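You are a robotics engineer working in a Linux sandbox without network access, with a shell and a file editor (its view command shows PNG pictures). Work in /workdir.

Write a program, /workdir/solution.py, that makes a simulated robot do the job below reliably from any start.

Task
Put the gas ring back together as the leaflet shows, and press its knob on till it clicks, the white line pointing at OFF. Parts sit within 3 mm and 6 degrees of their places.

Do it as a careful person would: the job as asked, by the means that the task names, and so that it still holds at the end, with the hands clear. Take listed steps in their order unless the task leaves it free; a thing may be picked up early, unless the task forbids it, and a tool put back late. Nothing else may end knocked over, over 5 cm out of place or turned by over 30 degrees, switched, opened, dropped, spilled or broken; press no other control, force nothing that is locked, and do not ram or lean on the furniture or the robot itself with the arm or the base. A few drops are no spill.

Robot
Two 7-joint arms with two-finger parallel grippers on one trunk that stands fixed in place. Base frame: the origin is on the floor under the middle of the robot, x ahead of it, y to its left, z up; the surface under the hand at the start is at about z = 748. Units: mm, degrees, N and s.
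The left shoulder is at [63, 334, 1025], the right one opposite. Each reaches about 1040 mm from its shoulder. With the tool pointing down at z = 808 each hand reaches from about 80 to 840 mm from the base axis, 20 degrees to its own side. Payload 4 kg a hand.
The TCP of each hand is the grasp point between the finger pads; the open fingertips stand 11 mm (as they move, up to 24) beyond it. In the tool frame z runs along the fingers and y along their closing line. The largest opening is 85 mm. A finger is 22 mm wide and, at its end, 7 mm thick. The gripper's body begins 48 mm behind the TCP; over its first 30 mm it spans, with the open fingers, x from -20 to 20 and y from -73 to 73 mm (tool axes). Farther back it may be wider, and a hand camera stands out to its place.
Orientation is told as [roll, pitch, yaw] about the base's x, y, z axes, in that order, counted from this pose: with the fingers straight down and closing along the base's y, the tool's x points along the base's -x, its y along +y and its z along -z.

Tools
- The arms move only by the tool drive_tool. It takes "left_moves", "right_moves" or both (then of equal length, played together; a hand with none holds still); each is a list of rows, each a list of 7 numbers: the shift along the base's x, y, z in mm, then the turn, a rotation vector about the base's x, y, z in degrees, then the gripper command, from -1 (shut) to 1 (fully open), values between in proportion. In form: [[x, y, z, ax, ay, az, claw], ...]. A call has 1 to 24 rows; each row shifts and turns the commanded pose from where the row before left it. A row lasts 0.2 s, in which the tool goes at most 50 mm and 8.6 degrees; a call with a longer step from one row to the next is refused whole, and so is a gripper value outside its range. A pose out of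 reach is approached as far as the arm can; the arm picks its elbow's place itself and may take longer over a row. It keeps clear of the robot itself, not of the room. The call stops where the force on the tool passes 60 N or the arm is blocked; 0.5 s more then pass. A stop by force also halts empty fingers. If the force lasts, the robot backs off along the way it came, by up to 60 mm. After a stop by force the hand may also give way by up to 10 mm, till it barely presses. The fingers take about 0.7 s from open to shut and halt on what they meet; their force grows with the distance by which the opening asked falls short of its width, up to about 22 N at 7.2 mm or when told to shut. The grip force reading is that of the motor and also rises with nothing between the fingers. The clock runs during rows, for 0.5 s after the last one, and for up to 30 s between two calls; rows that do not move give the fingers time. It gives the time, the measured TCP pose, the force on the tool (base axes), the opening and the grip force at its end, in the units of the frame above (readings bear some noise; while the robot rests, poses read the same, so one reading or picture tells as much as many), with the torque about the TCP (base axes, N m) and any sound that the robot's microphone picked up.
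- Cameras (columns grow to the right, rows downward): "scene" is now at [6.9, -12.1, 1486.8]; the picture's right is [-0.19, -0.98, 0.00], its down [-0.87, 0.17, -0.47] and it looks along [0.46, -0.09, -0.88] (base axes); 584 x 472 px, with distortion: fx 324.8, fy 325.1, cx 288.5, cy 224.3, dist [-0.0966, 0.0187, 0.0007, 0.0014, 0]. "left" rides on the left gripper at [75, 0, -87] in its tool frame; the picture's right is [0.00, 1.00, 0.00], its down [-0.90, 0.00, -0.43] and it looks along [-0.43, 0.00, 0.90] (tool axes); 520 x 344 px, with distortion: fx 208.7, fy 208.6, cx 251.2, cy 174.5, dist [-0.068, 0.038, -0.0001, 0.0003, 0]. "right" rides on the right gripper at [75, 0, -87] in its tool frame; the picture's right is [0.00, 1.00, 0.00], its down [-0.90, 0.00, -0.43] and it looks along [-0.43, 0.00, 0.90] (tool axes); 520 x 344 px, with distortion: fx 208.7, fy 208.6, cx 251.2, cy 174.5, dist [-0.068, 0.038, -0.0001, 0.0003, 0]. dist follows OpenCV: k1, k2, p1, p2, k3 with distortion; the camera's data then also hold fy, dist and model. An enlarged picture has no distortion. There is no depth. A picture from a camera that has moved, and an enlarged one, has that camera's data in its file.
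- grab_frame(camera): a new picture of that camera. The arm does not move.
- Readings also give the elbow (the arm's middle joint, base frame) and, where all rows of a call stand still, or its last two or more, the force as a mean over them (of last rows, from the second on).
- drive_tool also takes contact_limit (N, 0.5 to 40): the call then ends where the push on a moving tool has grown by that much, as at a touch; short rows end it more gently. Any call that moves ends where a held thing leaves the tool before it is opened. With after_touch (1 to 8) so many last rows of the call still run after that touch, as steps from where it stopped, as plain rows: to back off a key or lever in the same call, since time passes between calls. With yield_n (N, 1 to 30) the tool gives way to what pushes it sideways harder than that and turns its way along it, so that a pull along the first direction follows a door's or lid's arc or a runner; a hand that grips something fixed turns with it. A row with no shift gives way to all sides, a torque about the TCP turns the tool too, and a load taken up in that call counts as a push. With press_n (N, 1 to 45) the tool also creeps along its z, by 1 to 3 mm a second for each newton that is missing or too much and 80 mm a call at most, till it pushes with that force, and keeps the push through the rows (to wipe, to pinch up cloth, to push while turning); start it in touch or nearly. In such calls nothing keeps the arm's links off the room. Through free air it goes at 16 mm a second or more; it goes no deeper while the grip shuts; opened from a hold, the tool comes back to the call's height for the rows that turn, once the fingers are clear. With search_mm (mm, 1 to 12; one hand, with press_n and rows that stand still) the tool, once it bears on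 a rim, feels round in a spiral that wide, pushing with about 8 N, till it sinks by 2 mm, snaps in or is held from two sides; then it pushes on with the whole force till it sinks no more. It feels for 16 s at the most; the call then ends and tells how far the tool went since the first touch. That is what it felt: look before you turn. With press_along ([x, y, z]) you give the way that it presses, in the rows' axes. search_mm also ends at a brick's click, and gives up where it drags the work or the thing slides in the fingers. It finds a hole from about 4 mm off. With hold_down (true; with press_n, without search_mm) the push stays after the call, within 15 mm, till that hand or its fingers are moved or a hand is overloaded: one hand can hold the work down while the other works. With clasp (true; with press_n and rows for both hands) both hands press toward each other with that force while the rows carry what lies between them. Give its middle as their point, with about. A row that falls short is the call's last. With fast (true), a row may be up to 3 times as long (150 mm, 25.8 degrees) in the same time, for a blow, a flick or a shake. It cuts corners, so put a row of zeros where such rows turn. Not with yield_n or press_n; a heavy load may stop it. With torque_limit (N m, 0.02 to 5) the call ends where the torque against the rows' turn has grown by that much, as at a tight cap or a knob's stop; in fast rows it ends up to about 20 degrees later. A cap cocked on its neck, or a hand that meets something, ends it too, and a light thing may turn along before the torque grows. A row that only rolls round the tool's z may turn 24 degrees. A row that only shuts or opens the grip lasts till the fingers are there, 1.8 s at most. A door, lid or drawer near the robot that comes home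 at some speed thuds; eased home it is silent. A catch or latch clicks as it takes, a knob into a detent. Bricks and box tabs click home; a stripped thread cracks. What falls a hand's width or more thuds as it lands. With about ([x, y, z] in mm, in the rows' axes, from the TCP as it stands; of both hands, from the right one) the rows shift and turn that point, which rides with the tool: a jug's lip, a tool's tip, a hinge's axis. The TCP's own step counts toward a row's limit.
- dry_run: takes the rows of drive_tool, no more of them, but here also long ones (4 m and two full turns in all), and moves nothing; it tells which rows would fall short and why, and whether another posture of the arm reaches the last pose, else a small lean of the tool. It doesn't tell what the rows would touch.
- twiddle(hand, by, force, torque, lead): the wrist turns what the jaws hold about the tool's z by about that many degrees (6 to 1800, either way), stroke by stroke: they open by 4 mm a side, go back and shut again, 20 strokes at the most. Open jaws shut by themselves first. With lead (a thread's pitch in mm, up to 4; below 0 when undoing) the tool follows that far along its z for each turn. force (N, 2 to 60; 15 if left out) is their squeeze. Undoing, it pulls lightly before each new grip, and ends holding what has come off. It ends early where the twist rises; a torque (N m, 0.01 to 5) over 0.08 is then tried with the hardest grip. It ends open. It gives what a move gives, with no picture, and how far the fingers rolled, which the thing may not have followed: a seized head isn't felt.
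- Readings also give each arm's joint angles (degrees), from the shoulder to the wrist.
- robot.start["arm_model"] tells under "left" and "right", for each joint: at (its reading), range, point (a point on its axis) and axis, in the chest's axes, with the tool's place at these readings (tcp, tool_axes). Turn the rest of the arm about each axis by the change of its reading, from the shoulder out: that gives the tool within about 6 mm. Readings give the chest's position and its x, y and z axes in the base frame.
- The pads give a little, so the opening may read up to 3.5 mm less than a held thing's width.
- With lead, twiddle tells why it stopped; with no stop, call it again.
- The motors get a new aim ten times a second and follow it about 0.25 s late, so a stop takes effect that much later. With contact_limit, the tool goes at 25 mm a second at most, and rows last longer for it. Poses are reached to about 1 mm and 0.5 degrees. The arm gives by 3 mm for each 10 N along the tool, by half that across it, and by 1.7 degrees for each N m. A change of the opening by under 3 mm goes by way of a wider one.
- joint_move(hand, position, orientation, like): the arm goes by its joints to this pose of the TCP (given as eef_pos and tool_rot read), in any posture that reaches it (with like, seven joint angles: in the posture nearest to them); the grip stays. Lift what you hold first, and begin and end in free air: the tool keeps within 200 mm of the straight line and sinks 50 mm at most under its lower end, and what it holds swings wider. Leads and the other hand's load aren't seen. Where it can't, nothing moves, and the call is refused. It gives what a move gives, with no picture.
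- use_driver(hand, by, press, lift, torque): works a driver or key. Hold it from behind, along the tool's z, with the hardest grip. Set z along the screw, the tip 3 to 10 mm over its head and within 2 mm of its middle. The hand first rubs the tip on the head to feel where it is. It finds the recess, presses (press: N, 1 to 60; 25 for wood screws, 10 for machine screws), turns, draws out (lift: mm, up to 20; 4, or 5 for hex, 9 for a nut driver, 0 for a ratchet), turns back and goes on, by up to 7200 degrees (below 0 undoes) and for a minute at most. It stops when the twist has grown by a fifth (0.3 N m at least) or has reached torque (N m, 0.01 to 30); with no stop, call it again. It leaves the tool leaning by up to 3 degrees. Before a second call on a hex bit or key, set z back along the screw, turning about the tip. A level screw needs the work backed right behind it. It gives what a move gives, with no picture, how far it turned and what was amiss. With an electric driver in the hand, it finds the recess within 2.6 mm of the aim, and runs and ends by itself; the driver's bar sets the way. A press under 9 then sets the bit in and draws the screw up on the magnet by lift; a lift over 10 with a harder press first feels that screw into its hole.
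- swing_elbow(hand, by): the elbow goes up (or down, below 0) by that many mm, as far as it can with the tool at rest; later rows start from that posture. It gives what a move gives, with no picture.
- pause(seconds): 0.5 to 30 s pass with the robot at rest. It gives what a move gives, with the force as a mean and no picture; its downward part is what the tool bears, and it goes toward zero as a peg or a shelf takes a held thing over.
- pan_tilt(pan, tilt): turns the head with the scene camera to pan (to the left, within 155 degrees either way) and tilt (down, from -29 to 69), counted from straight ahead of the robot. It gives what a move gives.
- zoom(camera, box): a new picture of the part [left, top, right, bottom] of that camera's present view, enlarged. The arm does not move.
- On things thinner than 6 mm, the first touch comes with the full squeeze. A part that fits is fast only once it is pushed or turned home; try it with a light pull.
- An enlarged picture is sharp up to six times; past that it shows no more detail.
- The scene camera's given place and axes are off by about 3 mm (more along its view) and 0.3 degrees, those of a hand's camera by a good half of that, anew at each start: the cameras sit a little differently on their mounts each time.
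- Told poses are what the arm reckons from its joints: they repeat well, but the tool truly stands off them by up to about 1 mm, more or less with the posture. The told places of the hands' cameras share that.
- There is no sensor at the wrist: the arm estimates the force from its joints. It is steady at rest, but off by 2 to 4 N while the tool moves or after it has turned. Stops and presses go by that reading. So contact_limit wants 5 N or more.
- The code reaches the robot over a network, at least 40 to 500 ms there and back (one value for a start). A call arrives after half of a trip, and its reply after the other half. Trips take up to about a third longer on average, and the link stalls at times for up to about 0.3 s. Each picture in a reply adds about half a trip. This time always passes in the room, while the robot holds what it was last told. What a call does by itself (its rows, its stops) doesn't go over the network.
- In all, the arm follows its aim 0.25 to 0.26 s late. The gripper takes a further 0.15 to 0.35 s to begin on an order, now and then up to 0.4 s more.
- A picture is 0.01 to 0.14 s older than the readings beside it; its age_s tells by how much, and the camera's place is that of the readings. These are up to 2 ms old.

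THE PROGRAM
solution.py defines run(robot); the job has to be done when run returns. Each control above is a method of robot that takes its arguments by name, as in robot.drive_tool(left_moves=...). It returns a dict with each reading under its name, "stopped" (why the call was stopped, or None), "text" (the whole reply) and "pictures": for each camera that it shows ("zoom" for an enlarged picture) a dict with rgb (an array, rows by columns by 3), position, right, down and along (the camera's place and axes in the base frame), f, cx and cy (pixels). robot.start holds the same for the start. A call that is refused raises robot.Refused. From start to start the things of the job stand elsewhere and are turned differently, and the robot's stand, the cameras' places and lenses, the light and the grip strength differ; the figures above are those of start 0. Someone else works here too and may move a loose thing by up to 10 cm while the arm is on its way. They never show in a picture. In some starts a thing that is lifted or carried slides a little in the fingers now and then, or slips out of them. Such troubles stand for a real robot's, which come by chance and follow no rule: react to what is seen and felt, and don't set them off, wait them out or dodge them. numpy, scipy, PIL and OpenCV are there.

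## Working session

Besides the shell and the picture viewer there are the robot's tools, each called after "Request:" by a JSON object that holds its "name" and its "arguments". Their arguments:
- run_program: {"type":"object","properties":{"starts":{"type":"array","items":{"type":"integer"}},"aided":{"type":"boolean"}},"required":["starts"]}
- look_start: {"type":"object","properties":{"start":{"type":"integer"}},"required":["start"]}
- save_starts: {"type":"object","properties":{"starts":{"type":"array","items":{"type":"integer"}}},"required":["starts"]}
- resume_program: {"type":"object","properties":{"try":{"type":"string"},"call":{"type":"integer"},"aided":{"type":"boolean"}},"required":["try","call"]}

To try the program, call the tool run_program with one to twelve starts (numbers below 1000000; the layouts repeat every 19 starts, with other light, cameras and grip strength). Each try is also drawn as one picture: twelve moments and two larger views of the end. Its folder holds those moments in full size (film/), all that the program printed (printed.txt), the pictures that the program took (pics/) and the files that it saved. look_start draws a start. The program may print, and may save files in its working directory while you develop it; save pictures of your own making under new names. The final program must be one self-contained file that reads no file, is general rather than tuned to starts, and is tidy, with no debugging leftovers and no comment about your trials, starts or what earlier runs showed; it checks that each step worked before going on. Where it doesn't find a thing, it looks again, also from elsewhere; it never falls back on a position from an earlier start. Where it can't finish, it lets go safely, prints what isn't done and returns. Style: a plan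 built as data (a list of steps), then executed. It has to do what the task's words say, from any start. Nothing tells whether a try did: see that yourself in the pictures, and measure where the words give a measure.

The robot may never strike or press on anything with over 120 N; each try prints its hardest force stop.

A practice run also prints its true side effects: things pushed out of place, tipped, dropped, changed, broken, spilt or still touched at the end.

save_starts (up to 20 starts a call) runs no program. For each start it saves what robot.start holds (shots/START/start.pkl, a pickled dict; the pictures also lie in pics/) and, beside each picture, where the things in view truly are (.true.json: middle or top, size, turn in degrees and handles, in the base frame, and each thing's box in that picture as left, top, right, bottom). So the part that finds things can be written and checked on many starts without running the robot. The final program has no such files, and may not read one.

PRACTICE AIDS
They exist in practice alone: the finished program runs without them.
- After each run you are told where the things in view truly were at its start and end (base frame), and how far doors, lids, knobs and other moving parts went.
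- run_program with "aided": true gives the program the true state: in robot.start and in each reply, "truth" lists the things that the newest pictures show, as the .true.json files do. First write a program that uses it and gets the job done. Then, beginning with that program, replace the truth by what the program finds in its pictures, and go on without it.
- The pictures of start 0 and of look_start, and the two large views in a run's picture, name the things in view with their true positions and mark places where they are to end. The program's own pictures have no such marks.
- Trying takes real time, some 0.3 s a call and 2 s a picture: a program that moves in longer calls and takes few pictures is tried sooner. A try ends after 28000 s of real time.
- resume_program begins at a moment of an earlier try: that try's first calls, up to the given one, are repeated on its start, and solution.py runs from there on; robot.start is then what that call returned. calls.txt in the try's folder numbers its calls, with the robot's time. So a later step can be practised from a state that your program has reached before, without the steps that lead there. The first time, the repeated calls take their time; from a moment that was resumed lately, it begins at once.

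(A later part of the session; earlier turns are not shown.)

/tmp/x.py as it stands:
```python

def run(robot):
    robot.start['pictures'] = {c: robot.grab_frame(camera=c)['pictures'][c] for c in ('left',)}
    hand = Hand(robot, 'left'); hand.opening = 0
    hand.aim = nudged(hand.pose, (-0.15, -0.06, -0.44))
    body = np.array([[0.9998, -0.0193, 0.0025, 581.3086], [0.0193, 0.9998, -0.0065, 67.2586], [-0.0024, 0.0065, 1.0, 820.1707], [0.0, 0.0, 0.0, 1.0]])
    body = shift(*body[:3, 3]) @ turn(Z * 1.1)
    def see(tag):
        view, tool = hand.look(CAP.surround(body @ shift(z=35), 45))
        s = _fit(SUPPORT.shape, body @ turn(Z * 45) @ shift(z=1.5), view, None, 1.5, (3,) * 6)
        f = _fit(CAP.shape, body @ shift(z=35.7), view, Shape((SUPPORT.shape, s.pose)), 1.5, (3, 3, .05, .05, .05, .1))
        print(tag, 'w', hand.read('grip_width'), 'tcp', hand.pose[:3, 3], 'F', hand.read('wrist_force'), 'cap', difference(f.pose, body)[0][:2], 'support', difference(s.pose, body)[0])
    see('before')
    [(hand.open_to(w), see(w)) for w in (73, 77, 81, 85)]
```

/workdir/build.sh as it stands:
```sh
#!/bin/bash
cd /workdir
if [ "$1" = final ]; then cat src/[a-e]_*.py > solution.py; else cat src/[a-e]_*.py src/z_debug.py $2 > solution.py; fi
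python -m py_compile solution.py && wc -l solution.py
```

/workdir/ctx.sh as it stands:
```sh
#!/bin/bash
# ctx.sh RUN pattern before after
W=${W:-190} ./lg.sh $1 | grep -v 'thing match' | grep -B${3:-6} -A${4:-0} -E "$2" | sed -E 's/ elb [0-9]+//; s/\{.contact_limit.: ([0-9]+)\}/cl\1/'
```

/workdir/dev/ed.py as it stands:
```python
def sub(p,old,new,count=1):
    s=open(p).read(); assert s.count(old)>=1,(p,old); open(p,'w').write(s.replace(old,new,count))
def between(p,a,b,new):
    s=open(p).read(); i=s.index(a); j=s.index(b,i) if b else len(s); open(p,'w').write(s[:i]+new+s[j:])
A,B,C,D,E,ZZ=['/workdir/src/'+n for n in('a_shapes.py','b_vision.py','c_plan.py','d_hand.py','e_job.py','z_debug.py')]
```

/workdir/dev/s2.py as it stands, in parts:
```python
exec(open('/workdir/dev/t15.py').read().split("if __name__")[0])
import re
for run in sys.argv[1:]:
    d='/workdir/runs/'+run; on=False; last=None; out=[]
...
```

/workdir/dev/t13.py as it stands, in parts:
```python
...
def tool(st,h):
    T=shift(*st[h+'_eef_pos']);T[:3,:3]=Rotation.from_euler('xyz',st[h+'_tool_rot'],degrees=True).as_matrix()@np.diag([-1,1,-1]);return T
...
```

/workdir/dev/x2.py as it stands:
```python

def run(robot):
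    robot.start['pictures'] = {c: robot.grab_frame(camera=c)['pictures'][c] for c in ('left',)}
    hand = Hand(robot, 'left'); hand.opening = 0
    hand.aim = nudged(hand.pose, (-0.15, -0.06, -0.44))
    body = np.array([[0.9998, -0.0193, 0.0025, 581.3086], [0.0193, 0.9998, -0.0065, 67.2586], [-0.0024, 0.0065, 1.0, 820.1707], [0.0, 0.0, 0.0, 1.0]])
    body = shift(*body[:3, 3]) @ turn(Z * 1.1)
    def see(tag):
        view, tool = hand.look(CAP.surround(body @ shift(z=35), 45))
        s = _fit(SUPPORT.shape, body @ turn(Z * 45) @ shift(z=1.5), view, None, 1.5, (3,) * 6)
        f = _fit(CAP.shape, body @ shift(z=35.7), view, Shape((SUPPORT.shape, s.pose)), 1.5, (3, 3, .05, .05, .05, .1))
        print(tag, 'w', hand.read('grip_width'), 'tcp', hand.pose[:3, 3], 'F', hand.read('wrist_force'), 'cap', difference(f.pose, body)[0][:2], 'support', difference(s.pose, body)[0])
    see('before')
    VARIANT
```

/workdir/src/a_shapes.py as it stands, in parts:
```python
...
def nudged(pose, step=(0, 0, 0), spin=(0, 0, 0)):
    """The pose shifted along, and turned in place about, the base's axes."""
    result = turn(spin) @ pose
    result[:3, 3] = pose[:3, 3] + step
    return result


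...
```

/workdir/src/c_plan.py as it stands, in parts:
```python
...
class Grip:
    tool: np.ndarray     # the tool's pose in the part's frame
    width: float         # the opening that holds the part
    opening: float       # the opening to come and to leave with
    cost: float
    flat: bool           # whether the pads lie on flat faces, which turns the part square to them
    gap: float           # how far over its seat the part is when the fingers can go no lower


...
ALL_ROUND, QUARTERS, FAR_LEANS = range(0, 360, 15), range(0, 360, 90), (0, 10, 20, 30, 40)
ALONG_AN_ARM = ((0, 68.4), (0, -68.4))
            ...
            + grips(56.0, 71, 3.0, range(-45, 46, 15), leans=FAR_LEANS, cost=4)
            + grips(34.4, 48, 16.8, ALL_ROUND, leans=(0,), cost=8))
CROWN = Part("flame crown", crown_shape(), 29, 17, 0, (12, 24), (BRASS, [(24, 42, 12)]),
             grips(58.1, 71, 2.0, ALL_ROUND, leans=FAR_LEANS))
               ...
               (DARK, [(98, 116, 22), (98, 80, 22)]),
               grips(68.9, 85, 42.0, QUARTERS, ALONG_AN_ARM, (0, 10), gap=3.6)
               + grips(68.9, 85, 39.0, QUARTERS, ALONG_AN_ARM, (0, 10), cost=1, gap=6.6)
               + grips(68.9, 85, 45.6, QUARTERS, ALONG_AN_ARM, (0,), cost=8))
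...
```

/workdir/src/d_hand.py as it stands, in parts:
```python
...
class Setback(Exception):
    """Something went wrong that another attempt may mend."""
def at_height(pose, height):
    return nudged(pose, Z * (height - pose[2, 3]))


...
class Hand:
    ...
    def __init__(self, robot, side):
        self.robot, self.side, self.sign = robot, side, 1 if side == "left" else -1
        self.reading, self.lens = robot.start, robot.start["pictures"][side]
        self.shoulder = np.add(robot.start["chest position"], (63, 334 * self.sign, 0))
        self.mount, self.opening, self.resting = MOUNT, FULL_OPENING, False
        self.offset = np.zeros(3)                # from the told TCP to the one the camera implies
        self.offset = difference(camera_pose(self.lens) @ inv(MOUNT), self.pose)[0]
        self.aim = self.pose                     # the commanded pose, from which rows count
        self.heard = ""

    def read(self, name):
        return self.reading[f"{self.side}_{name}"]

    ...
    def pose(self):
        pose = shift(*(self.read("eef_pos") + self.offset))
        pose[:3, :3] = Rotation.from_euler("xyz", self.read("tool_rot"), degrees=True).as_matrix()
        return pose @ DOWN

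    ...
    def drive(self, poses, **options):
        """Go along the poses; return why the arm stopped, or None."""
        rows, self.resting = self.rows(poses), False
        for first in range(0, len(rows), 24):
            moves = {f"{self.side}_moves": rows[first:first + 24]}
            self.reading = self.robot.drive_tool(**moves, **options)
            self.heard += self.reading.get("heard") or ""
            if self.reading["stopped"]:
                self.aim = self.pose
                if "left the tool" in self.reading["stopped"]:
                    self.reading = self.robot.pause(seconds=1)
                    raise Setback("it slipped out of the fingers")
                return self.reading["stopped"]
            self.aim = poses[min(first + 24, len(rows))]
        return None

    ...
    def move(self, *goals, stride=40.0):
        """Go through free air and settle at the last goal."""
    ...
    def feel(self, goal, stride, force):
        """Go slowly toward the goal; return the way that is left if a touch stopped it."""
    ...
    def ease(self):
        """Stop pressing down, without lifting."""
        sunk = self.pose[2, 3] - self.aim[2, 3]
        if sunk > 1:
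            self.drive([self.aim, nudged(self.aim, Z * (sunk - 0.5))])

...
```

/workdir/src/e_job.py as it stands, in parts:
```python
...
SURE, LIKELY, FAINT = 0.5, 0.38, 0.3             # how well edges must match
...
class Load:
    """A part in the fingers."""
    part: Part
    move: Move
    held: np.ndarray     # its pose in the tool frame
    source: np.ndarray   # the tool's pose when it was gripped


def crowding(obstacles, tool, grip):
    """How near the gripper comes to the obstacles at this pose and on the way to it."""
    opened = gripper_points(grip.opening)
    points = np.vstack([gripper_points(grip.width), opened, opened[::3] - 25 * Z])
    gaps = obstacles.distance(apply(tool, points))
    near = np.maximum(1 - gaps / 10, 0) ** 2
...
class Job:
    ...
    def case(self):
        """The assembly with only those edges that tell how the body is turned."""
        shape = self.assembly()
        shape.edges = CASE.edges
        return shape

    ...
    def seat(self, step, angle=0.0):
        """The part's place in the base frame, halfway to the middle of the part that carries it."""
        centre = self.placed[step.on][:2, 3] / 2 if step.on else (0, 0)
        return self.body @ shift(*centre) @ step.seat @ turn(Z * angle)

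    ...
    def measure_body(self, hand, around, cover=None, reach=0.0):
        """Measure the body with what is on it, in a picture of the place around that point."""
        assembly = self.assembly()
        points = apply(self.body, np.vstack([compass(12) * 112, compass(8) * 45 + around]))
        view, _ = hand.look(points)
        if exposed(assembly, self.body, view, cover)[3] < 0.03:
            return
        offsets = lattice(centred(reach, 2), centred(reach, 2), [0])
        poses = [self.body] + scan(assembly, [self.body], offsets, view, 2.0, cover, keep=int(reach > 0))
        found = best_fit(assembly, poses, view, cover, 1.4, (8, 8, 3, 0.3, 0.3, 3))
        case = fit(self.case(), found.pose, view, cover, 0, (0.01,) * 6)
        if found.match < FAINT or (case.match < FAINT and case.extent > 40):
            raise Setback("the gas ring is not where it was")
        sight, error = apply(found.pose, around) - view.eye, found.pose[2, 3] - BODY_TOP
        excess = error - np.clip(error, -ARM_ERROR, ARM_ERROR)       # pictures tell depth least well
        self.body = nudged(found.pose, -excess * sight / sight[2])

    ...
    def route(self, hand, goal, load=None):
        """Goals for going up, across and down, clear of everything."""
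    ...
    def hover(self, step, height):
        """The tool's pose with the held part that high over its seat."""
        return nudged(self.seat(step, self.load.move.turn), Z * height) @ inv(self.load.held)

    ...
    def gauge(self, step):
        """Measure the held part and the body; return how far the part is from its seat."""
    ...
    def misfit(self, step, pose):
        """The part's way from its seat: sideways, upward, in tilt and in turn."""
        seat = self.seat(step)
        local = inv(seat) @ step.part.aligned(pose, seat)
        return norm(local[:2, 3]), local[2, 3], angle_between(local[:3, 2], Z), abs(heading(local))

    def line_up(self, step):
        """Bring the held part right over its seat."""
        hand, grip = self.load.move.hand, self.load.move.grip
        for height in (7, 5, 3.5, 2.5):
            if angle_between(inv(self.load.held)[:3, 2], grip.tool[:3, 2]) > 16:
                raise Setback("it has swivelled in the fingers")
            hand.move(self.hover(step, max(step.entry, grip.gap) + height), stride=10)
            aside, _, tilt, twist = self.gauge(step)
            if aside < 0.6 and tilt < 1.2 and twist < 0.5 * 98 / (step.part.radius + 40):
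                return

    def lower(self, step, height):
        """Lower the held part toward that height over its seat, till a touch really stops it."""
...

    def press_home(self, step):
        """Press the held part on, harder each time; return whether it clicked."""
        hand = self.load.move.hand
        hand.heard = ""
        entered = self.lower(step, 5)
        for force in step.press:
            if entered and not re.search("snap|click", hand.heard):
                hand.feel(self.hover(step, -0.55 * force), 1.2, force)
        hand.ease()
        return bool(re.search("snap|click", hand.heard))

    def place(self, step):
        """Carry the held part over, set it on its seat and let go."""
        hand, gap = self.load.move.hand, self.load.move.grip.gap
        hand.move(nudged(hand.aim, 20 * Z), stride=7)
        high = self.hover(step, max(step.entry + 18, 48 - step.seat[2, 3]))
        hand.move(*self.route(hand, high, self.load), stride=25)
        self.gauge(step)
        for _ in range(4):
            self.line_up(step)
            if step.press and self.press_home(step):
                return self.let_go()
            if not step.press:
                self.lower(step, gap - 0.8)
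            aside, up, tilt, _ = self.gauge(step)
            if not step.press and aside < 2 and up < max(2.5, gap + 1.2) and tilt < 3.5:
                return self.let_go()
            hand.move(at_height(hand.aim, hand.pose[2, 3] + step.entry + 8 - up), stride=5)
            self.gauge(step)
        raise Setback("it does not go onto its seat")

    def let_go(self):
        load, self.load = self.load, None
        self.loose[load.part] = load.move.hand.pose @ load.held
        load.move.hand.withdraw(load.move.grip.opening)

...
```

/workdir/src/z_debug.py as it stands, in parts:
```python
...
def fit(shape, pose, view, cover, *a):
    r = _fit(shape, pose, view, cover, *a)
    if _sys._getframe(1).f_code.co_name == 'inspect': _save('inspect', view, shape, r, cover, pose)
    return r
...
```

```bash
cd /workdir && mk(){ sed "s/VARIANT/$1/" dev/x2.py > /tmp/x.py; ./build.sh dev /tmp/x.py; }; mk "hand.drive([hand.aim, nudged(hand.aim, 1.2 * Z)]); see('up'); hand.open_to(85); see(85)"
```

```text
1648 solution.py
```

Request:
{"name": "resume_program", "arguments": {"try": "021_start55", "call": 179}}

```text
start 55: the program ran to its end; ended at 283 s after 6 calls; force stops 0; side effects: none; picture: runs/023_start55/film.png
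truly, at the start (base frame, mm): gas ring body middle [554.0, 66.0, 807.0], turned -89.0 degrees; drip dish middle [631.0, -168.0, 767.0], turned -89.0 degrees; burner head middle [585.0, -319.0, 770.0], turned 108.0 degrees; flame crown middle [505.0, -346.0, 756.0], turned -4.0 degrees; burner cap middle [421.0, 269.0, 766.0], turned 104.0 degrees; pan support middle [600.0, 326.0, 791.0], turned -89.0 degrees; coffee pot trivet middle [462.0, -209.0, 766.0], turned 114.0 degrees; gas knob middle [382.0, 350.0, 774.0], turned -81.0 degrees; beech pastry board middle [552.0, 66.0, 754.0], turned -89.0 degrees
truly, at the end (base frame, mm): gas ring body middle [554.0, 66.0, 807.0], turned -89.0 degrees; drip dish middle [581.0, 67.0, 828.0], turned -60.0 degrees; burner head middle [582.0, 57.0, 840.0], turned -89.0 degrees; flame crown middle [582.0, 65.0, 853.0], turned 116.0 degrees; burner cap middle [583.0, 64.0, 862.0], turned 58.0 degrees; pan support middle [581.0, 66.0, 852.0], turned -89.0 degrees; coffee pot trivet middle [462.0, -209.0, 766.0], turned 114.0 degrees; gas knob middle [382.0, 350.0, 774.0], turned -81.0 degrees; beech pastry board middle [552.0, 66.0, 754.0], turned -89.0 degrees; gas ring leaflet middle [877.0, 38.0, 881.0], turned -90.0 degrees
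before w 68.8 tcp [532.97 115.39 882.47] F [0.8, -0.5, -5.2] cap [ 0.4  -1.28] support [0.48 0.3  3.35]
up w 68.8 tcp [532.95 115.7  883.75] F [0.7, -0.4, -6.0] cap [ 0.43 -1.09] support [0.42 0.55 4.43]
85 w 85.2 tcp [532.78 114.71 883.45] F [0.4, 0.2, -0.1] cap [ 1.9  -2.55] support [0.08 0.08 0.43]
```

```bash
cd /workdir && mk(){ sed "s/VARIANT/$1/" dev/x2.py > /tmp/x.py; ./build.sh dev /tmp/x.py; }; mk "hand.opening = 85; hand.drive([hand.aim, nudged(hand.aim, 2.5 * Z)] + [nudged(hand.aim, 2.5 * Z)] * 3); see(85)"
```

```text
1648 solution.py
```

Request:
{"name": "resume_program", "arguments": {"try": "021_start55", "call": 179}}

```text
start 55: the program ran to its end; ended at 281 s after 4 calls; force stops 0; side effects: none; picture: runs/024_start55/film.png
truly, at the start (base frame, mm): gas ring body middle [554.0, 66.0, 807.0], turned -89.0 degrees; drip dish middle [631.0, -168.0, 767.0], turned -89.0 degrees; burner head middle [585.0, -319.0, 770.0], turned 108.0 degrees; flame crown middle [505.0, -346.0, 756.0], turned -4.0 degrees; burner cap middle [421.0, 269.0, 766.0], turned 104.0 degrees; pan support middle [600.0, 326.0, 791.0], turned -89.0 degrees; coffee pot trivet middle [462.0, -209.0, 766.0], turned 114.0 degrees; gas knob middle [382.0, 350.0, 774.0], turned -81.0 degrees; beech pastry board middle [552.0, 66.0, 754.0], turned -89.0 degrees
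truly, at the end (base frame, mm): gas ring body middle [554.0, 66.0, 807.0], turned -89.0 degrees; drip dish middle [581.0, 67.0, 828.0], turned -60.0 degrees; burner head middle [581.0, 58.0, 840.0], turned -89.0 degrees; flame crown middle [581.0, 66.0, 853.0], turned 117.0 degrees; burner cap middle [581.0, 66.0, 862.0], turned 59.0 degrees; pan support middle [581.0, 67.0, 852.0], turned -89.0 degrees; coffee pot trivet middle [462.0, -209.0, 766.0], turned 114.0 degrees; gas knob middle [382.0, 350.0, 774.0], turned -81.0 degrees; beech pastry board middle [552.0, 66.0, 754.0], turned -89.0 degrees; gas ring leaflet middle [877.0, 38.0, 881.0], turned -90.0 degrees
before w 68.8 tcp [532.97 115.39 882.47] F [0.8, -0.5, -5.2] cap [ 0.4  -1.28] support [0.48 0.3  3.35]
85 w 85.2 tcp [533.13 114.92 885.16] F [1.0, 0.1, -0.5] cap [ 0.22 -1.05] support [0.08 0.69 0.19]
```

```bash
cd /workdir && cat > /tmp/x.py <<'E'

def run(robot):
    print(robot.start['left_eef_pos'], robot.start['left_tool_rot'])
    r = robot.drive_tool(left_moves=[[0, 0, 0, 0, 0, 0, -1]] * 2, press_n=10, search_mm=3, press_along=[0, 0, -1])
    print(r['text'][:900]); print({k: v for k, v in r.items() if k not in ('text', 'pictures') and not k.startswith('right')})
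    r = robot.drive_tool(left_moves=[[0, 0, 0, 0, 0, 0, -1]] * 3)
    print(r['left_eef_pos'], r['left_wrist_force'], r.get('heard'))
E
./build.sh dev /tmp/x.py
```

```text
1641 solution.py
```

Request:
{"name": "resume_program", "arguments": {"try": "021_start50", "call": 348}}

```text
start 50: the program ran to its end; ended at 418 s after 2 calls; force stops 0; side effects: ring knob is still touched; picture: runs/025_start50/film.png
truly, at the start (base frame, mm): gas ring body middle [383.0, 72.0, 807.0], turned -90.0 degrees; drip dish middle [496.0, -257.0, 767.0], turned 12.0 degrees; burner head middle [323.0, -345.0, 759.0], turned 131.0 degrees; flame crown middle [225.0, -312.0, 766.0], turned -75.0 degrees; burner cap middle [247.0, 245.0, 766.0], turned 87.0 degrees; pan support middle [444.0, 360.0, 791.0], turned -92.0 degrees; coffee pot trivet middle [239.0, -142.0, 766.0], turned -51.0 degrees; gas knob middle [255.0, 410.0, 774.0], turned 123.0 degrees; gas ring leaflet middle [681.0, 144.0, 881.0], turned -91.0 degrees; beech pastry board middle [381.0, 72.0, 754.0], turned -90.0 degrees
truly, at the end (base frame, mm): gas ring body middle [383.0, 71.0, 807.0], turned -90.0 degrees; drip dish middle [410.0, 71.0, 828.0], turned 42.0 degrees; burner head middle [410.0, 62.0, 840.0], turned -90.0 degrees; flame crown middle [411.0, 72.0, 853.0], turned -46.0 degrees; burner cap middle [411.0, 72.0, 862.0], turned 71.0 degrees; pan support middle [410.0, 71.0, 852.0], turned -90.0 degrees; coffee pot trivet middle [411.0, 71.0, 881.0], turned -1.0 degrees; gas knob middle [263.0, 72.0, 837.0], turned -90.0 degrees; beech pastry board middle [381.0, 72.0, 754.0], turned -90.0 degrees; gas ring leaflet middle [681.0, 144.0, 881.0], turned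 -91.0 degrees
[258.9, 71.6, 874.3] [-0.2, -9.9, -0.3]
t: 417.0
left_eef_pos: [257.8, 72.5, 863.4]
left_tool_rot: [-0.3, -10.2, -0.2]
left_wrist_force: [1.7, 0.5, 0.8]
left_mean force: [-1.86, 3.64, 6.95]
left_torque: [0.05, 0.44, -0.05]
left_grip_width: 10.7
left_grip_force: 23.3
left_joint angles: [23.1, 23.8, -48.0, 128.6, 44.9, 39.7, 75.9]
left_elbow: [215.1, 271.9, 1412.1]
right_eef_pos: [379.0, -580.1, 1047.8]
right_tool_rot: [0.4, -0.1, 141.8]
right_wrist_force: [0.8, 0.3, -0.6]
right_mean force: [1.63, -0.91, -1.18]
right_torque: [-0.05, 0.17, -0.19]
right_grip_width: 70.5
right_grip_force: 0.0
right_joint angles: [-54.2, 15.3, -21.3, 89.5, 6.0, 76.4, -6.0]
right_elbow: [118.9, -421.0, 1431.0]
left joints allow a turn about the tool's z of: [130.0, -350.0]
the left tool went since the first touch: [-1.0, 0.7, -10.8]
chest position: [-0.1, -0.2, 1024.8]
chest axes: [[1.0, 0.0, 0.0], [0.0, 1.0, 0.0], [0.0, 0.0, 1.0]]
head pan, tilt: [0
{'stopped': 'stopped in row 2 (left hand): it sank and bears again, or is held from two sides; the commanded pose is now the measured one', 't': 417.0, 'left_eef_pos': [257.8, 72.5, 863.4], 'left_tool_rot': [-0.3, -10.2, -0.2], 'left_wrist_force': [1.7, 0.5, 0.8], 'left_mean force': [-1.86, 3.64, 6.95], 'left_torque': [0.05, 0.44, -0.05], 'left_grip_width': 10.7, 'left_grip_force': 23.3, 'left_joint angles': [23.1, 23.8, -48.0, 128.6, 44.9, 39.7, 75.9], 'left_elbow': [215.1, 271.9, 1412.1], "left joints allow a turn about the tool's z of": [130.0, -350.0], 'the left tool went since the first touch': [-1.0, 0.7, -10.8], 'chest position': [-0.1, -0.2, 1024.8], 'chest axes': [[1.0, 0.0, 0.0], [0.0, 1.0, 0.0], [0.0, 0.0, 1.0]], 'head pan, tilt': [0.0, 58.0], 'heard': 'snap', 'stopped in row 2 (left hand)': 'it sank and bears again, or is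 held from two sides; the commanded pose is now the measured one'}
[257.9, 72.5, 863.4] [1.1, 0.6, 0.1] None
```

```bash
cd /workdir && python - <<'E'
exec(open('/workdir/dev/ed.py').read())
sub(C,"    gap: float           # how far over its seat the part is when the fingers can go no lower","    gap: float           # how far over its seat to let go, lest a finger rub on what lies below")
sub(C,"gap=3.6)","gap=6.5)"); sub(C,"39.0, QUARTERS, ALONG_AN_ARM, (0, 10), cost=1, gap=6.6)","39.5, QUARTERS, ALONG_AN_ARM, (0, 10), cost=1, gap=9.0)")
sub(C,"(0,), cost=8))\nTRIVET","(0,), cost=8, gap=2.9))\nTRIVET")
sub(E,'''    source: np.ndarray   # the tool's pose when it was gripped
''','''    source: np.ndarray   # the tool's pose when it was gripped

    @property
    def gap(self):
        """The grip's gap, less the way that the part has slid down in the fingers."""
        grip = self.move.grip
        return grip.gap and max(grip.gap + grip.tool[2, 3] - inv(self.held)[2, 3], 0)
''')
sub(E,"self.hover(step, max(step.entry, grip.gap) + height)","self.hover(step, max(step.entry + height, self.load.gap))")
between(E,"    def press_home(self, step):","    def let_go",'''    def press_home(self, step):
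        """Press the held part on, harder each time, till it clicks."""
        hand = self.load.move.hand
        hand.clicked = False
        if not self.lower(step, 5):
            hand.drive([hand.aim] * 3, press_n=10, search_mm=3, press_along=[0, 0, -1])
        for force in step.press:
            up = self.misfit(step, hand.pose @ self.load.held)[1]
            if up < 8 and not hand.clicked:
                hand.feel(at_height(hand.aim, hand.pose[2, 3] - up - 0.55 * force), 1.2, force)
        hand.ease()

    def place(self, step):
        """Carry the held part over, set it on its seat and let go."""
        load, hand = self.load, self.load.move.hand
        hand.move(nudged(hand.aim, 20 * Z), stride=7)
        high = self.hover(step, max(step.entry + 18, 48 - step.seat[2, 3]))
        hand.move(*self.route(hand, high, load), stride=25)
        self.gauge(step)
        for _ in range(4):
            self.line_up(step)
            if step.press:
                self.press_home(step)
            else:
                self.lower(step, load.gap or -0.8)
            aside, up, tilt, _ = self.gauge(step)
            if hand.clicked if step.press else aside < 2 and up < load.gap + 2.5 and tilt < 3.5:
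                return self.let_go()
            hand.move(at_height(hand.aim, hand.pose[2, 3] + step.entry + 8 - up), stride=5)
            self.gauge(step)
        raise Setback("it does not go onto its seat")

''')
sub(E,'''            aside, up, tilt, _ = self.gauge(step)
            if hand.clicked if step.press else aside < 2 and up < load.gap + 2.5 and tilt < 3.5:
                return self.let_go()''','''            if step.press and hand.clicked:
                return self.let_go()
            aside, up, tilt, _ = self.gauge(step)
            if not step.press and aside < 2 and up < load.gap + 2.5 and tilt < 3.5:
                return self.let_go()''')
sub(D,'        self.heard = ""\n','        self.clicked = False\n')
sub(D,'''            self.heard += self.reading.get("heard") or ""\n''','''            self.clicked |= any(sound in str(self.reading.get("heard")) for sound in ("snap", "click"))\n''')
sub(A,"import re\n","")
sub(E,"[3] < 0.03:","[3] < 0.15:")
sub(E,'''        case = fit(self.case(), found.pose, view, cover, 0, (0.01,) * 6)
        if found.match < FAINT or (case.match < FAINT and case.extent > 40):''','''        if found.match < FAINT:''')
E
./build.sh; W=170 ./ctx.sh 021_start48 'SETBACK' 5 0;  W=170 ./ctx.sh 021_start53 'SETBACK it is not betw' 5 0; W=170 ./ctx.sh 021_start50 'SETBACK it does not sit' 3 0;  W=170 ./ctx.sh 021_start52 'SETBACK it does not sit' 3 0; grep -h 'misfit check' runs/0{13,17,21}*/log.txt | sed -E 's/.*attempt ([a-z ]+) \[ *([^]]*)\]/\1,\2/' | python -c "
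import sys,collections,numpy as np
D=collections.defaultdict(list)
for l in sys.stdin:
    k,v=l.split(','); D[k].append([float(x) for x in v.split()])
for k,v in D.items():
    v=np.array(v); print(k,len(v),'aside',np.sort(v[:,0])[-3:],'up',np.sort(v[:,1])[[0,-2,-1]],'tilt',np.sort(v[:,2])[-5:],'twist',np.sort(v[:,3])[-2:])
"
```

```text
1641 solution.py
[142.0] r 2 at [340.29 -405.33 805.37] err [-0.14 0.2 -0.42] [-0.1 -0.13 -0.] F [2.5, -0.6, 1.1] w 70.8 tw -63 
[142.0] see v039_locate_flame_crown match 0.61 seen 1.00 [340.35 -393.62 755.53] yaw -0.0 tilt 13.4 d [-0.05 -0.22 0.31] [-0.15 -0.15 -0.04]
[142.0] misfit attempt carry_out flame crown [442.08 -90.55 13.57 0.]
[145.5] r 8 cl10 at [340.25 -398.9 777.22] err [-0.05 -0.2 0.27] [0.05 -0.07 -0.09] F [-0.3, -0.3, 0.0] w 70.8 tw -64 
[145.5] see v040_follow_flame_crown match 0.03 seen 1.00 [340.12 -393.14 751.46] yaw -0.1 tilt 12.8 d [-0.23 0.48 -4.07] [-0.6 -0.81 -0.19]
[145.5] SETBACK it is not between the fingers as it should be
[230.9] l 3 at [451.61 210.51 847.54] err [-0.74 -0.41 -0.5] [0.27 0.08 -0.17] F [-3.3, -1.9, -1.5] w 85.0 tw 62 
[230.9] see v098_locate_pan_support match 0.75 seen 0.89 [499.08 161.38 759.08] yaw 44.1 tilt 0.1 d [-0.66 -0.31 0.16] [0. -0.01 0.02]
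[230.9] misfit attempt carry_out pan support [261.24 -58.13 0.48 0.04]
[233.6] l 8 cl10 at [451.55 209.84 818.11] err [-0.06 -0.71 -0.09] [-0.23 0.17 -0.19] F [0.1, 0.0, 0.0] w 85.0 tw 61 
[233.6] see v099_follow_pan_support match 0.04 seen 0.72 [501.23 162.35 763.18] yaw 41.6 tilt 0.7 d [2.15 0.97 4.1] [0.45 0.48 -2.51]
[233.6] SETBACK it is not between the fingers as it should be
[146.3] l 3 at [397.98 92.83 908.38] err [-0.85 0.92 0.02] [-0.11 -0. 0.02] F [0.1, 1.0, -1.5] w 70.8 tw -33 
[146.3] see v062_follow_flame_crown match 0.60 seen 0.91 [408.63 74.39 844.96] yaw 29.9 tilt 12.1 d [-1.89 2.4 0.39] [9.67 7.44 -0.1]
[146.3] misfit check attempt flame crown [3.42 1.46 12.09 0.]
[146.3] SETBACK it does not sit right
[209.2] l 3 at [464.26 8.18 923.33] err [0.09 0.53 -0.99] [0.06 0.19 0.09] F [-0.7, -0.1, -0.1] w 70.3 tw -6 
[209.2] see v066_follow_burner_cap match 0.58 seen 0.96 [464.61 7.13 856.37] yaw 30.8 tilt 5.3 d [0.08 -0.47 -0.28] [4.1 3.76 -0.01]
[209.2] misfit check attempt burner cap [1.46 0.59 5.74 0.]
[209.2] SETBACK it does not sit right
drip dish 32 aside [1.23 1.39 1.9 ] up [-3.19 -0.76 -0.36] tilt [0.57 0.61 0.64 0.67 0.7 ] twist [0. 0.]
burner head 32 aside [0.96 1.24 1.5 ] up [-0.12  0.97  1.11] tilt [0.89 0.89 0.93 1.08 1.17] twist [1.16 3.2 ]
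flame crown 33 aside [1.42 1.65 3.42] up [-3.85  1.24  1.46] tilt [ 1.06  1.25  1.75  4.23 12.09] twist [0. 0.]
burner cap 34 aside [1.11 1.46 1.51] up [-0.44  0.81  0.9 ] tilt [1.83 2.04 2.21 5.74 6.07] twist [0. 0.]
pan support 31 aside [0.96 0.99 1.05] up [-0.34  0.52  0.81] tilt [1.03 1.04 1.06 1.09 1.24] twist [0.29 0.38]
trivet 31 aside [1.03 1.27 1.29] up [-0.76  0.82  0.93] tilt [0.85 0.91 1.01 1.24 2.65] twist [0.46 0.71]
knob 31 aside [0.64 0.69 0.79] up [0.28 1.13 1.19] tilt [0.47 0.51 0.58 0.58 0.68] twist [0.46 0.59]
```

Request:
{"name": "run_program", "arguments": {"starts": [50,56,57,58,59,60,61,62,63,64,65,66]}}

```text
start 50: the program ran to its end; ended at 330 s after 278 calls; force stops 0; side effects: none; picture: runs/026_start50/film.png
truly, at the start (base frame, mm): gas ring body middle [383.0, 72.0, 807.0], turned -90.0 degrees; drip dish middle [496.0, -257.0, 767.0], turned 12.0 degrees; burner head middle [323.0, -345.0, 759.0], turned 131.0 degrees; flame crown middle [225.0, -312.0, 766.0], turned -75.0 degrees; burner cap middle [247.0, 245.0, 766.0], turned 87.0 degrees; pan support middle [444.0, 360.0, 791.0], turned -92.0 degrees; coffee pot trivet middle [239.0, -142.0, 766.0], turned -51.0 degrees; gas knob middle [255.0, 410.0, 774.0], turned 123.0 degrees; gas ring leaflet middle [681.0, 144.0, 881.0], turned -91.0 degrees; beech pastry board middle [381.0, 72.0, 754.0], turned -90.0 degrees
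truly, at the end (base frame, mm): gas ring body middle [383.0, 72.0, 807.0], turned -90.0 degrees; drip dish middle [410.0, 72.0, 828.0], turned 41.0 degrees; burner head middle [410.0, 62.0, 840.0], turned -90.0 degrees; flame crown middle [410.0, 70.0, 853.0], turned -51.0 degrees; burner cap middle [410.0, 71.0, 862.0], turned 72.0 degrees; pan support middle [410.0, 72.0, 852.0], turned -90.0 degrees; coffee pot trivet middle [410.0, 71.0, 881.0], turned -91.0 degrees; gas knob middle [263.0, 72.0, 837.0], turned -90.0 degrees
flame crown: it is not where it was
The gas ring is put together.

start 56: the program ran to its end; ended at 284 s after 258 calls; force stops 0; side effects: none; picture: runs/026_start56/film.png
truly, at the start (base frame, mm): gas ring body middle [540.0, 92.0, 807.0], turned -89.0 degrees; drip dish middle [617.0, -142.0, 767.0], turned -89.0 degrees; burner head middle [523.0, -301.0, 768.0], turned -110.0 degrees; flame crown middle [374.0, -280.0, 766.0], turned -88.0 degrees; burner cap middle [392.0, 277.0, 766.0], turned 127.0 degrees; pan support middle [575.0, 354.0, 791.0], turned -171.0 degrees; coffee pot trivet middle [461.0, -105.0, 766.0], turned 86.0 degrees; gas knob middle [387.0, 363.0, 774.0], turned -21.0 degrees; beech pastry board middle [538.0, 92.0, 754.0], turned -89.0 degrees
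truly, at the end (base frame, mm): gas ring body middle [540.0, 92.0, 807.0], turned -89.0 degrees; drip dish middle [567.0, 92.0, 828.0], turned -58.0 degrees; burner head middle [568.0, 85.0, 840.0], turned -89.0 degrees; flame crown middle [567.0, 93.0, 853.0], turned -39.0 degrees; burner cap middle [567.0, 93.0, 862.0], turned 113.0 degrees; pan support middle [567.0, 93.0, 852.0], turned -179.0 degrees; coffee pot trivet middle [567.0, 93.0, 881.0], turned 1.0 degrees; gas knob middle [420.0, 91.0, 837.0], turned -89.0 degrees
drip dish: it is not where it was
The gas ring is put together.

start 57: the program ran to its end; ended at 324 s after 274 calls; force stops 0; side effects: none; picture: runs/026_start57/film.png
truly, at the start (base frame, mm): gas ring body middle [399.0, -119.0, 807.0], turned -88.0 degrees; drip dish middle [535.0, -428.0, 767.0], turned -176.0 degrees; burner head middle [385.0, -508.0, 768.0], turned -19.0 degrees; flame crown middle [238.0, -493.0, 766.0], turned -134.0 degrees; burner cap middle [224.0, 102.0, 765.0], turned -104.0 degrees; pan support middle [408.0, 231.0, 791.0], turned -30.0 degrees; coffee pot trivet middle [308.0, -330.0, 766.0], turned -88.0 degrees; gas knob middle [228.0, 189.0, 774.0], turned -139.0 degrees; beech pastry board middle [397.0, -119.0, 754.0], turned -88.0 degrees; gas ring leaflet middle [707.0, -104.0, 881.0], turned -93.0 degrees
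truly, at the end (base frame, mm): gas ring body middle [399.0, -119.0, 807.0], turned -88.0 degrees; drip dish middle [426.0, -119.0, 828.0], turned -132.0 degrees; burner head middle [426.0, -126.0, 840.0], turned -89.0 degrees; flame crown middle [425.0, -118.0, 853.0], turned -87.0 degrees; burner cap middle [426.0, -118.0, 862.0], turned -132.0 degrees; pan support middle [426.0, -118.0, 852.0], turned -89.0 degrees; coffee pot trivet middle [426.0, -119.0, 881.0], turned -89.0 degrees; gas knob middle [279.0, -123.0, 837.0], turned -89.0 degrees; linen box middle [475.0, 852.0, 770.0], turned -90.0 degrees
pan support: it slipped out of the fingers
The gas ring is put together.

start 58: the program ran to its end; ended at 310 s after 244 calls; force stops 0; side effects: none; picture: runs/026_start58/film.png
truly, at the start (base frame, mm): gas ring body middle [501.0, -101.0, 807.0], turned -91.0 degrees; drip dish middle [570.0, -337.0, 767.0], turned -91.0 degrees; burner head middle [495.0, -473.0, 771.0], turned -85.0 degrees; flame crown middle [342.0, -425.0, 768.0], turned 45.0 degrees; burner cap middle [392.0, 81.0, 765.0], turned 65.0 degrees; pan support middle [555.0, 158.0, 791.0], turned -91.0 degrees; coffee pot trivet middle [401.0, -308.0, 766.0], turned -91.0 degrees; gas knob middle [377.0, 184.0, 774.0], turned 45.0 degrees; beech pastry board middle [499.0, -101.0, 754.0], turned -91.0 degrees
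truly, at the end (base frame, mm): gas ring body middle [501.0, -101.0, 807.0], turned -91.0 degrees; drip dish middle [529.0, -102.0, 828.0], turned -63.0 degrees; burner head middle [527.0, -110.0, 840.0], turned -91.0 degrees; flame crown middle [528.0, -101.0, 853.0], turned 89.0 degrees; burner cap middle [529.0, -101.0, 862.0], turned 64.0 degrees; pan support middle [528.0, -101.0, 852.0], turned -91.0 degrees; coffee pot trivet middle [529.0, -102.0, 881.0], turned -1.0 degrees; gas knob middle [381.0, -100.0, 837.0], turned -91.0 degrees; linen box middle [575.0, 852.0, 770.0], turned -90.0 degrees
The gas ring is put together.

start 59: the program ran to its end; ended at 412 s after 233 calls; force stops 0; side effects: none; picture: runs/026_start59/film.png
truly, at the start (base frame, mm): gas ring body middle [496.0, 59.0, 807.0], turned -89.0 degrees; drip dish middle [573.0, -175.0, 767.0], turned -89.0 degrees; burner head middle [453.0, -328.0, 769.0], turned -177.0 degrees; flame crown middle [365.0, -299.0, 768.0], turned 8.0 degrees; burner cap middle [334.0, 416.0, 766.0], turned -180.0 degrees; pan support middle [546.0, 357.0, 791.0], turned 170.0 degrees; coffee pot trivet middle [402.0, -150.0, 766.0], turned -89.0 degrees; gas knob middle [381.0, 338.0, 774.0], turned 117.0 degrees; beech pastry board middle [494.0, 59.0, 754.0], turned -89.0 degrees
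truly, at the end (base frame, mm): gas ring body middle [496.0, 59.0, 807.0], turned -89.0 degrees; drip dish middle [523.0, 60.0, 828.0], turned -60.0 degrees; burner head middle [522.0, 51.0, 840.0], turned -89.0 degrees; burner cap middle [524.0, 60.0, 862.0], turned 1.0 degrees; pan support middle [522.0, 60.0, 852.0], turned -179.0 degrees; coffee pot trivet middle [523.0, 60.0, 881.0], turned -89.0 degrees; gas knob middle [376.0, 57.0, 837.0], turned -89.0 degrees
The gas ring is put together.

start 60: the program ran to its end; ended at 315 s after 228 calls; force stops 0; side effects: none; picture: runs/026_start60/film.png
truly, at the start (base frame, mm): gas ring body middle [531.0, 72.0, 807.0], turned -91.0 degrees; drip dish middle [602.0, -164.0, 767.0], turned -91.0 degrees; burner head middle [496.0, -340.0, 759.0], turned 130.0 degrees; flame crown middle [361.0, -283.0, 768.0], turned -162.0 degrees; burner cap middle [419.0, 250.0, 765.0], turned 25.0 degrees; pan support middle [584.0, 331.0, 791.0], turned -91.0 degrees; coffee pot trivet middle [432.0, -135.0, 766.0], turned -91.0 degrees; gas knob middle [413.0, 397.0, 774.0], turned -14.0 degrees; beech pastry board middle [529.0, 72.0, 754.0], turned -91.0 degrees
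truly, at the end (base frame, mm): gas ring body middle [531.0, 72.0, 807.0], turned -91.0 degrees; drip dish middle [559.0, 71.0, 828.0], turned -63.0 degrees; burner head middle [559.0, 63.0, 840.0], turned -91.0 degrees; flame crown middle [559.0, 72.0, 853.0], turned -163.0 degrees; burner cap middle [559.0, 72.0, 862.0], turned 39.0 degrees; pan support middle [558.0, 72.0, 852.0], turned -91.0 degrees; coffee pot trivet middle [559.0, 72.0, 881.0], turned -1.0 degrees; gas knob middle [411.0, 73.0, 837.0], turned -91.0 degrees
The gas ring is put together.

start 61: the program ran to its end; ended at 969 s after 455 calls; force stops 0; side effects: none; picture: runs/026_start61/film.png
truly, at the start (base frame, mm): gas ring body middle [518.0, -41.0, 807.0], turned 87.0 degrees; drip dish middle [621.0, -387.0, 767.0], turned 76.0 degrees; burner head middle [426.0, -374.0, 771.0], turned 101.0 degrees; flame crown middle [406.0, -479.0, 756.0], turned -105.0 degrees; burner cap middle [434.0, 174.0, 766.0], turned 83.0 degrees; pan support middle [614.0, 297.0, 785.0], turned -99.0 degrees; coffee pot trivet middle [444.0, -263.0, 766.0], turned -91.0 degrees; gas knob middle [434.0, 317.0, 774.0], turned -70.0 degrees; beech pastry board middle [542.0, -57.0, 754.0], turned -91.0 degrees
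truly, at the end (base frame, mm): gas ring body middle [518.0, -41.0, 807.0], turned 87.0 degrees; drip dish middle [491.0, -40.0, 828.0], turned 118.0 degrees; burner head middle [492.0, -31.0, 840.0], turned 87.0 degrees; flame crown middle [491.0, -39.0, 853.0], turned -4.0 degrees; burner cap middle [491.0, -39.0, 862.0], turned 65.0 degrees; pan support middle [491.0, -39.0, 852.0], turned -93.0 degrees; coffee pot trivet middle [491.0, -39.0, 881.0], turned -93.0 degrees; gas knob middle [434.0, 317.0, 774.0], turned -70.0 degrees
knob: it is not where it was
knob: it is not where it was
knob: it is not where it was
knob: it is not where it was
knob: it is not where it was
knob: it is not where it was
knob: it is not where it was
knob: it is not where it was
Not done: knob

start 62: the program ran to its end; ended at 485 s after 306 calls; force stops 0; side effects: none; picture: runs/026_start62/film.png
truly, at the start (base frame, mm): gas ring body middle [481.0, 122.0, 807.0], turned -90.0 degrees; drip dish middle [572.0, -133.0, 767.0], turned -16.0 degrees; burner head middle [394.0, -192.0, 771.0], turned -94.0 degrees; flame crown middle [346.0, -287.0, 756.0], turned 121.0 degrees; burner cap middle [361.0, 352.0, 766.0], turned -81.0 degrees; pan support middle [532.0, 382.0, 791.0], turned -90.0 degrees; coffee pot trivet middle [384.0, -86.0, 766.0], turned -90.0 degrees; gas knob middle [360.0, 449.0, 774.0], turned 54.0 degrees; beech pastry board middle [479.0, 122.0, 754.0], turned -90.0 degrees; gas ring leaflet middle [826.0, 143.0, 881.0], turned -101.0 degrees
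truly, at the end (base frame, mm): gas ring body middle [481.0, 122.0, 807.0], turned -90.0 degrees; drip dish middle [509.0, 123.0, 828.0], turned -2.0 degrees; burner head middle [508.0, 113.0, 840.0], turned -90.0 degrees; burner cap middle [508.0, 122.0, 862.0], turned -127.0 degrees; pan support middle [508.0, 122.0, 852.0], turned -90.0 degrees; coffee pot trivet middle [508.0, 122.0, 881.0], turned 0.0 degrees; gas knob middle [361.0, 122.0, 837.0], turned -90.0 degrees
drip dish: it is not where it was
pan support: it slipped out of the fingers
knob: it slipped out of the fingers
knob: it slipped out of the fingers
The gas ring is put together.

start 63: the program ran to its end; ended at 347 s after 293 calls; force stops 0; side effects: none; picture: runs/026_start63/film.png
truly, at the start (base frame, mm): gas ring body middle [479.0, 137.0, 807.0], turned -90.0 degrees; drip dish middle [552.0, -98.0, 767.0], turned -90.0 degrees; burner head middle [450.0, -281.0, 759.0], turned 157.0 degrees; flame crown middle [347.0, -267.0, 763.0], turned 111.0 degrees; burner cap middle [322.0, 311.0, 766.0], turned 163.0 degrees; pan support middle [552.0, 471.0, 785.0], turned -173.0 degrees; coffee pot trivet middle [382.0, -71.0, 766.0], turned -90.0 degrees; gas knob middle [382.0, 508.0, 774.0], turned -72.0 degrees; beech pastry board middle [477.0, 137.0, 754.0], turned -90.0 degrees
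truly, at the end (base frame, mm): gas ring body middle [479.0, 137.0, 807.0], turned -90.0 degrees; drip dish middle [507.0, 136.0, 828.0], turned -62.0 degrees; burner head middle [506.0, 129.0, 840.0], turned -90.0 degrees; flame crown middle [506.0, 138.0, 853.0], turned -5.0 degrees; burner cap middle [507.0, 138.0, 862.0], turned 102.0 degrees; pan support middle [506.0, 137.0, 852.0], turned 180.0 degrees; coffee pot trivet middle [506.0, 138.0, 881.0], turned 0.0 degrees; gas knob middle [359.0, 137.0, 837.0], turned -90.0 degrees
drip dish: it slipped out of the fingers
drip dish: it is not where it was
drip dish: it is not between the fingers as it should be
The gas ring is put together.

start 64: the program ran to its end; ended at 412 s after 285 calls; force stops 0; side effects: none; picture: runs/026_start64/film.png
truly, at the start (base frame, mm): gas ring body middle [604.0, 1.0, 807.0], turned -90.0 degrees; drip dish middle [676.0, -234.0, 767.0], turned -90.0 degrees; burner head middle [562.0, -426.0, 759.0], turned -123.0 degrees; flame crown middle [437.0, -390.0, 764.0], turned -171.0 degrees; burner cap middle [474.0, 243.0, 766.0], turned 43.0 degrees; pan support middle [654.0, 261.0, 791.0], turned -90.0 degrees; coffee pot trivet middle [506.0, -207.0, 766.0], turned -90.0 degrees; gas knob middle [484.0, 400.0, 767.0], turned -179.0 degrees; beech pastry board middle [602.0, 1.0, 754.0], turned -90.0 degrees
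truly, at the end (base frame, mm): gas ring body middle [604.0, 1.0, 807.0], turned -90.0 degrees; drip dish middle [631.0, 1.0, 828.0], turned -77.0 degrees; burner head middle [631.0, -7.0, 840.0], turned -91.0 degrees; flame crown middle [631.0, 1.0, 853.0], turned -140.0 degrees; burner cap middle [631.0, 0.0, 862.0], turned 27.0 degrees; pan support middle [630.0, 1.0, 852.0], turned -90.0 degrees; coffee pot trivet middle [631.0, 1.0, 881.0], turned -90.0 degrees; gas knob middle [484.0, 1.0, 837.0], turned -90.0 degrees
flame crown: it slipped out of the fingers
The gas ring is put together.

start 65: the program ran to its end; ended at 312 s after 233 calls; force stops 0; side effects: none; picture: runs/026_start65/film.png
truly, at the start (base frame, mm): gas ring body middle [606.0, 41.0, 807.0], turned -90.0 degrees; drip dish middle [677.0, -194.0, 767.0], turned -90.0 degrees; burner head middle [490.0, -273.0, 771.0], turned 57.0 degrees; flame crown middle [510.0, -377.0, 756.0], turned -42.0 degrees; burner cap middle [449.0, 287.0, 766.0], turned -8.0 degrees; pan support middle [657.0, 301.0, 791.0], turned -90.0 degrees; coffee pot trivet middle [508.0, -166.0, 766.0], turned -90.0 degrees; gas knob middle [424.0, 355.0, 769.0], turned -98.0 degrees; beech pastry board middle [604.0, 41.0, 754.0], turned -90.0 degrees
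truly, at the end (base frame, mm): gas ring body middle [606.0, 41.0, 807.0], turned -90.0 degrees; drip dish middle [633.0, 41.0, 828.0], turned -76.0 degrees; burner head middle [633.0, 33.0, 840.0], turned -90.0 degrees; flame crown middle [632.0, 42.0, 853.0], turned 78.0 degrees; burner cap middle [632.0, 42.0, 862.0], turned -53.0 degrees; pan support middle [633.0, 41.0, 852.0], turned -90.0 degrees; coffee pot trivet middle [633.0, 41.0, 881.0], turned 0.0 degrees; gas knob middle [486.0, 42.0, 837.0], turned -91.0 degrees
The gas ring is put together.

start 66: the program ran to its end; ended at 305 s after 249 calls; force stops 0; side effects: none; picture: runs/026_start66/film.png
truly, at the start (base frame, mm): gas ring body middle [590.0, 56.0, 807.0], turned -89.0 degrees; drip dish middle [669.0, -177.0, 767.0], turned -89.0 degrees; burner head middle [472.0, -255.0, 771.0], turned 90.0 degrees; flame crown middle [426.0, -150.0, 768.0], turned 133.0 degrees; burner cap middle [432.0, 270.0, 766.0], turned 176.0 degrees; pan support middle [619.0, 408.0, 791.0], turned -31.0 degrees; coffee pot trivet middle [520.0, -363.0, 761.0], turned 90.0 degrees; gas knob middle [438.0, 357.0, 774.0], turned 69.0 degrees; beech pastry board middle [588.0, 56.0, 754.0], turned -89.0 degrees
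truly, at the end (base frame, mm): gas ring body middle [590.0, 56.0, 807.0], turned -89.0 degrees; drip dish middle [617.0, 56.0, 828.0], turned -73.0 degrees; burner head middle [617.0, 48.0, 840.0], turned -88.0 degrees; flame crown middle [617.0, 56.0, 853.0], turned 135.0 degrees; burner cap middle [618.0, 56.0, 862.0], turned 147.0 degrees; pan support middle [617.0, 55.0, 852.0], turned 1.0 degrees; coffee pot trivet middle [617.0, 57.0, 881.0], turned 91.0 degrees; gas knob middle [470.0, 53.0, 837.0], turned -89.0 degrees
The gas ring is put together.
```

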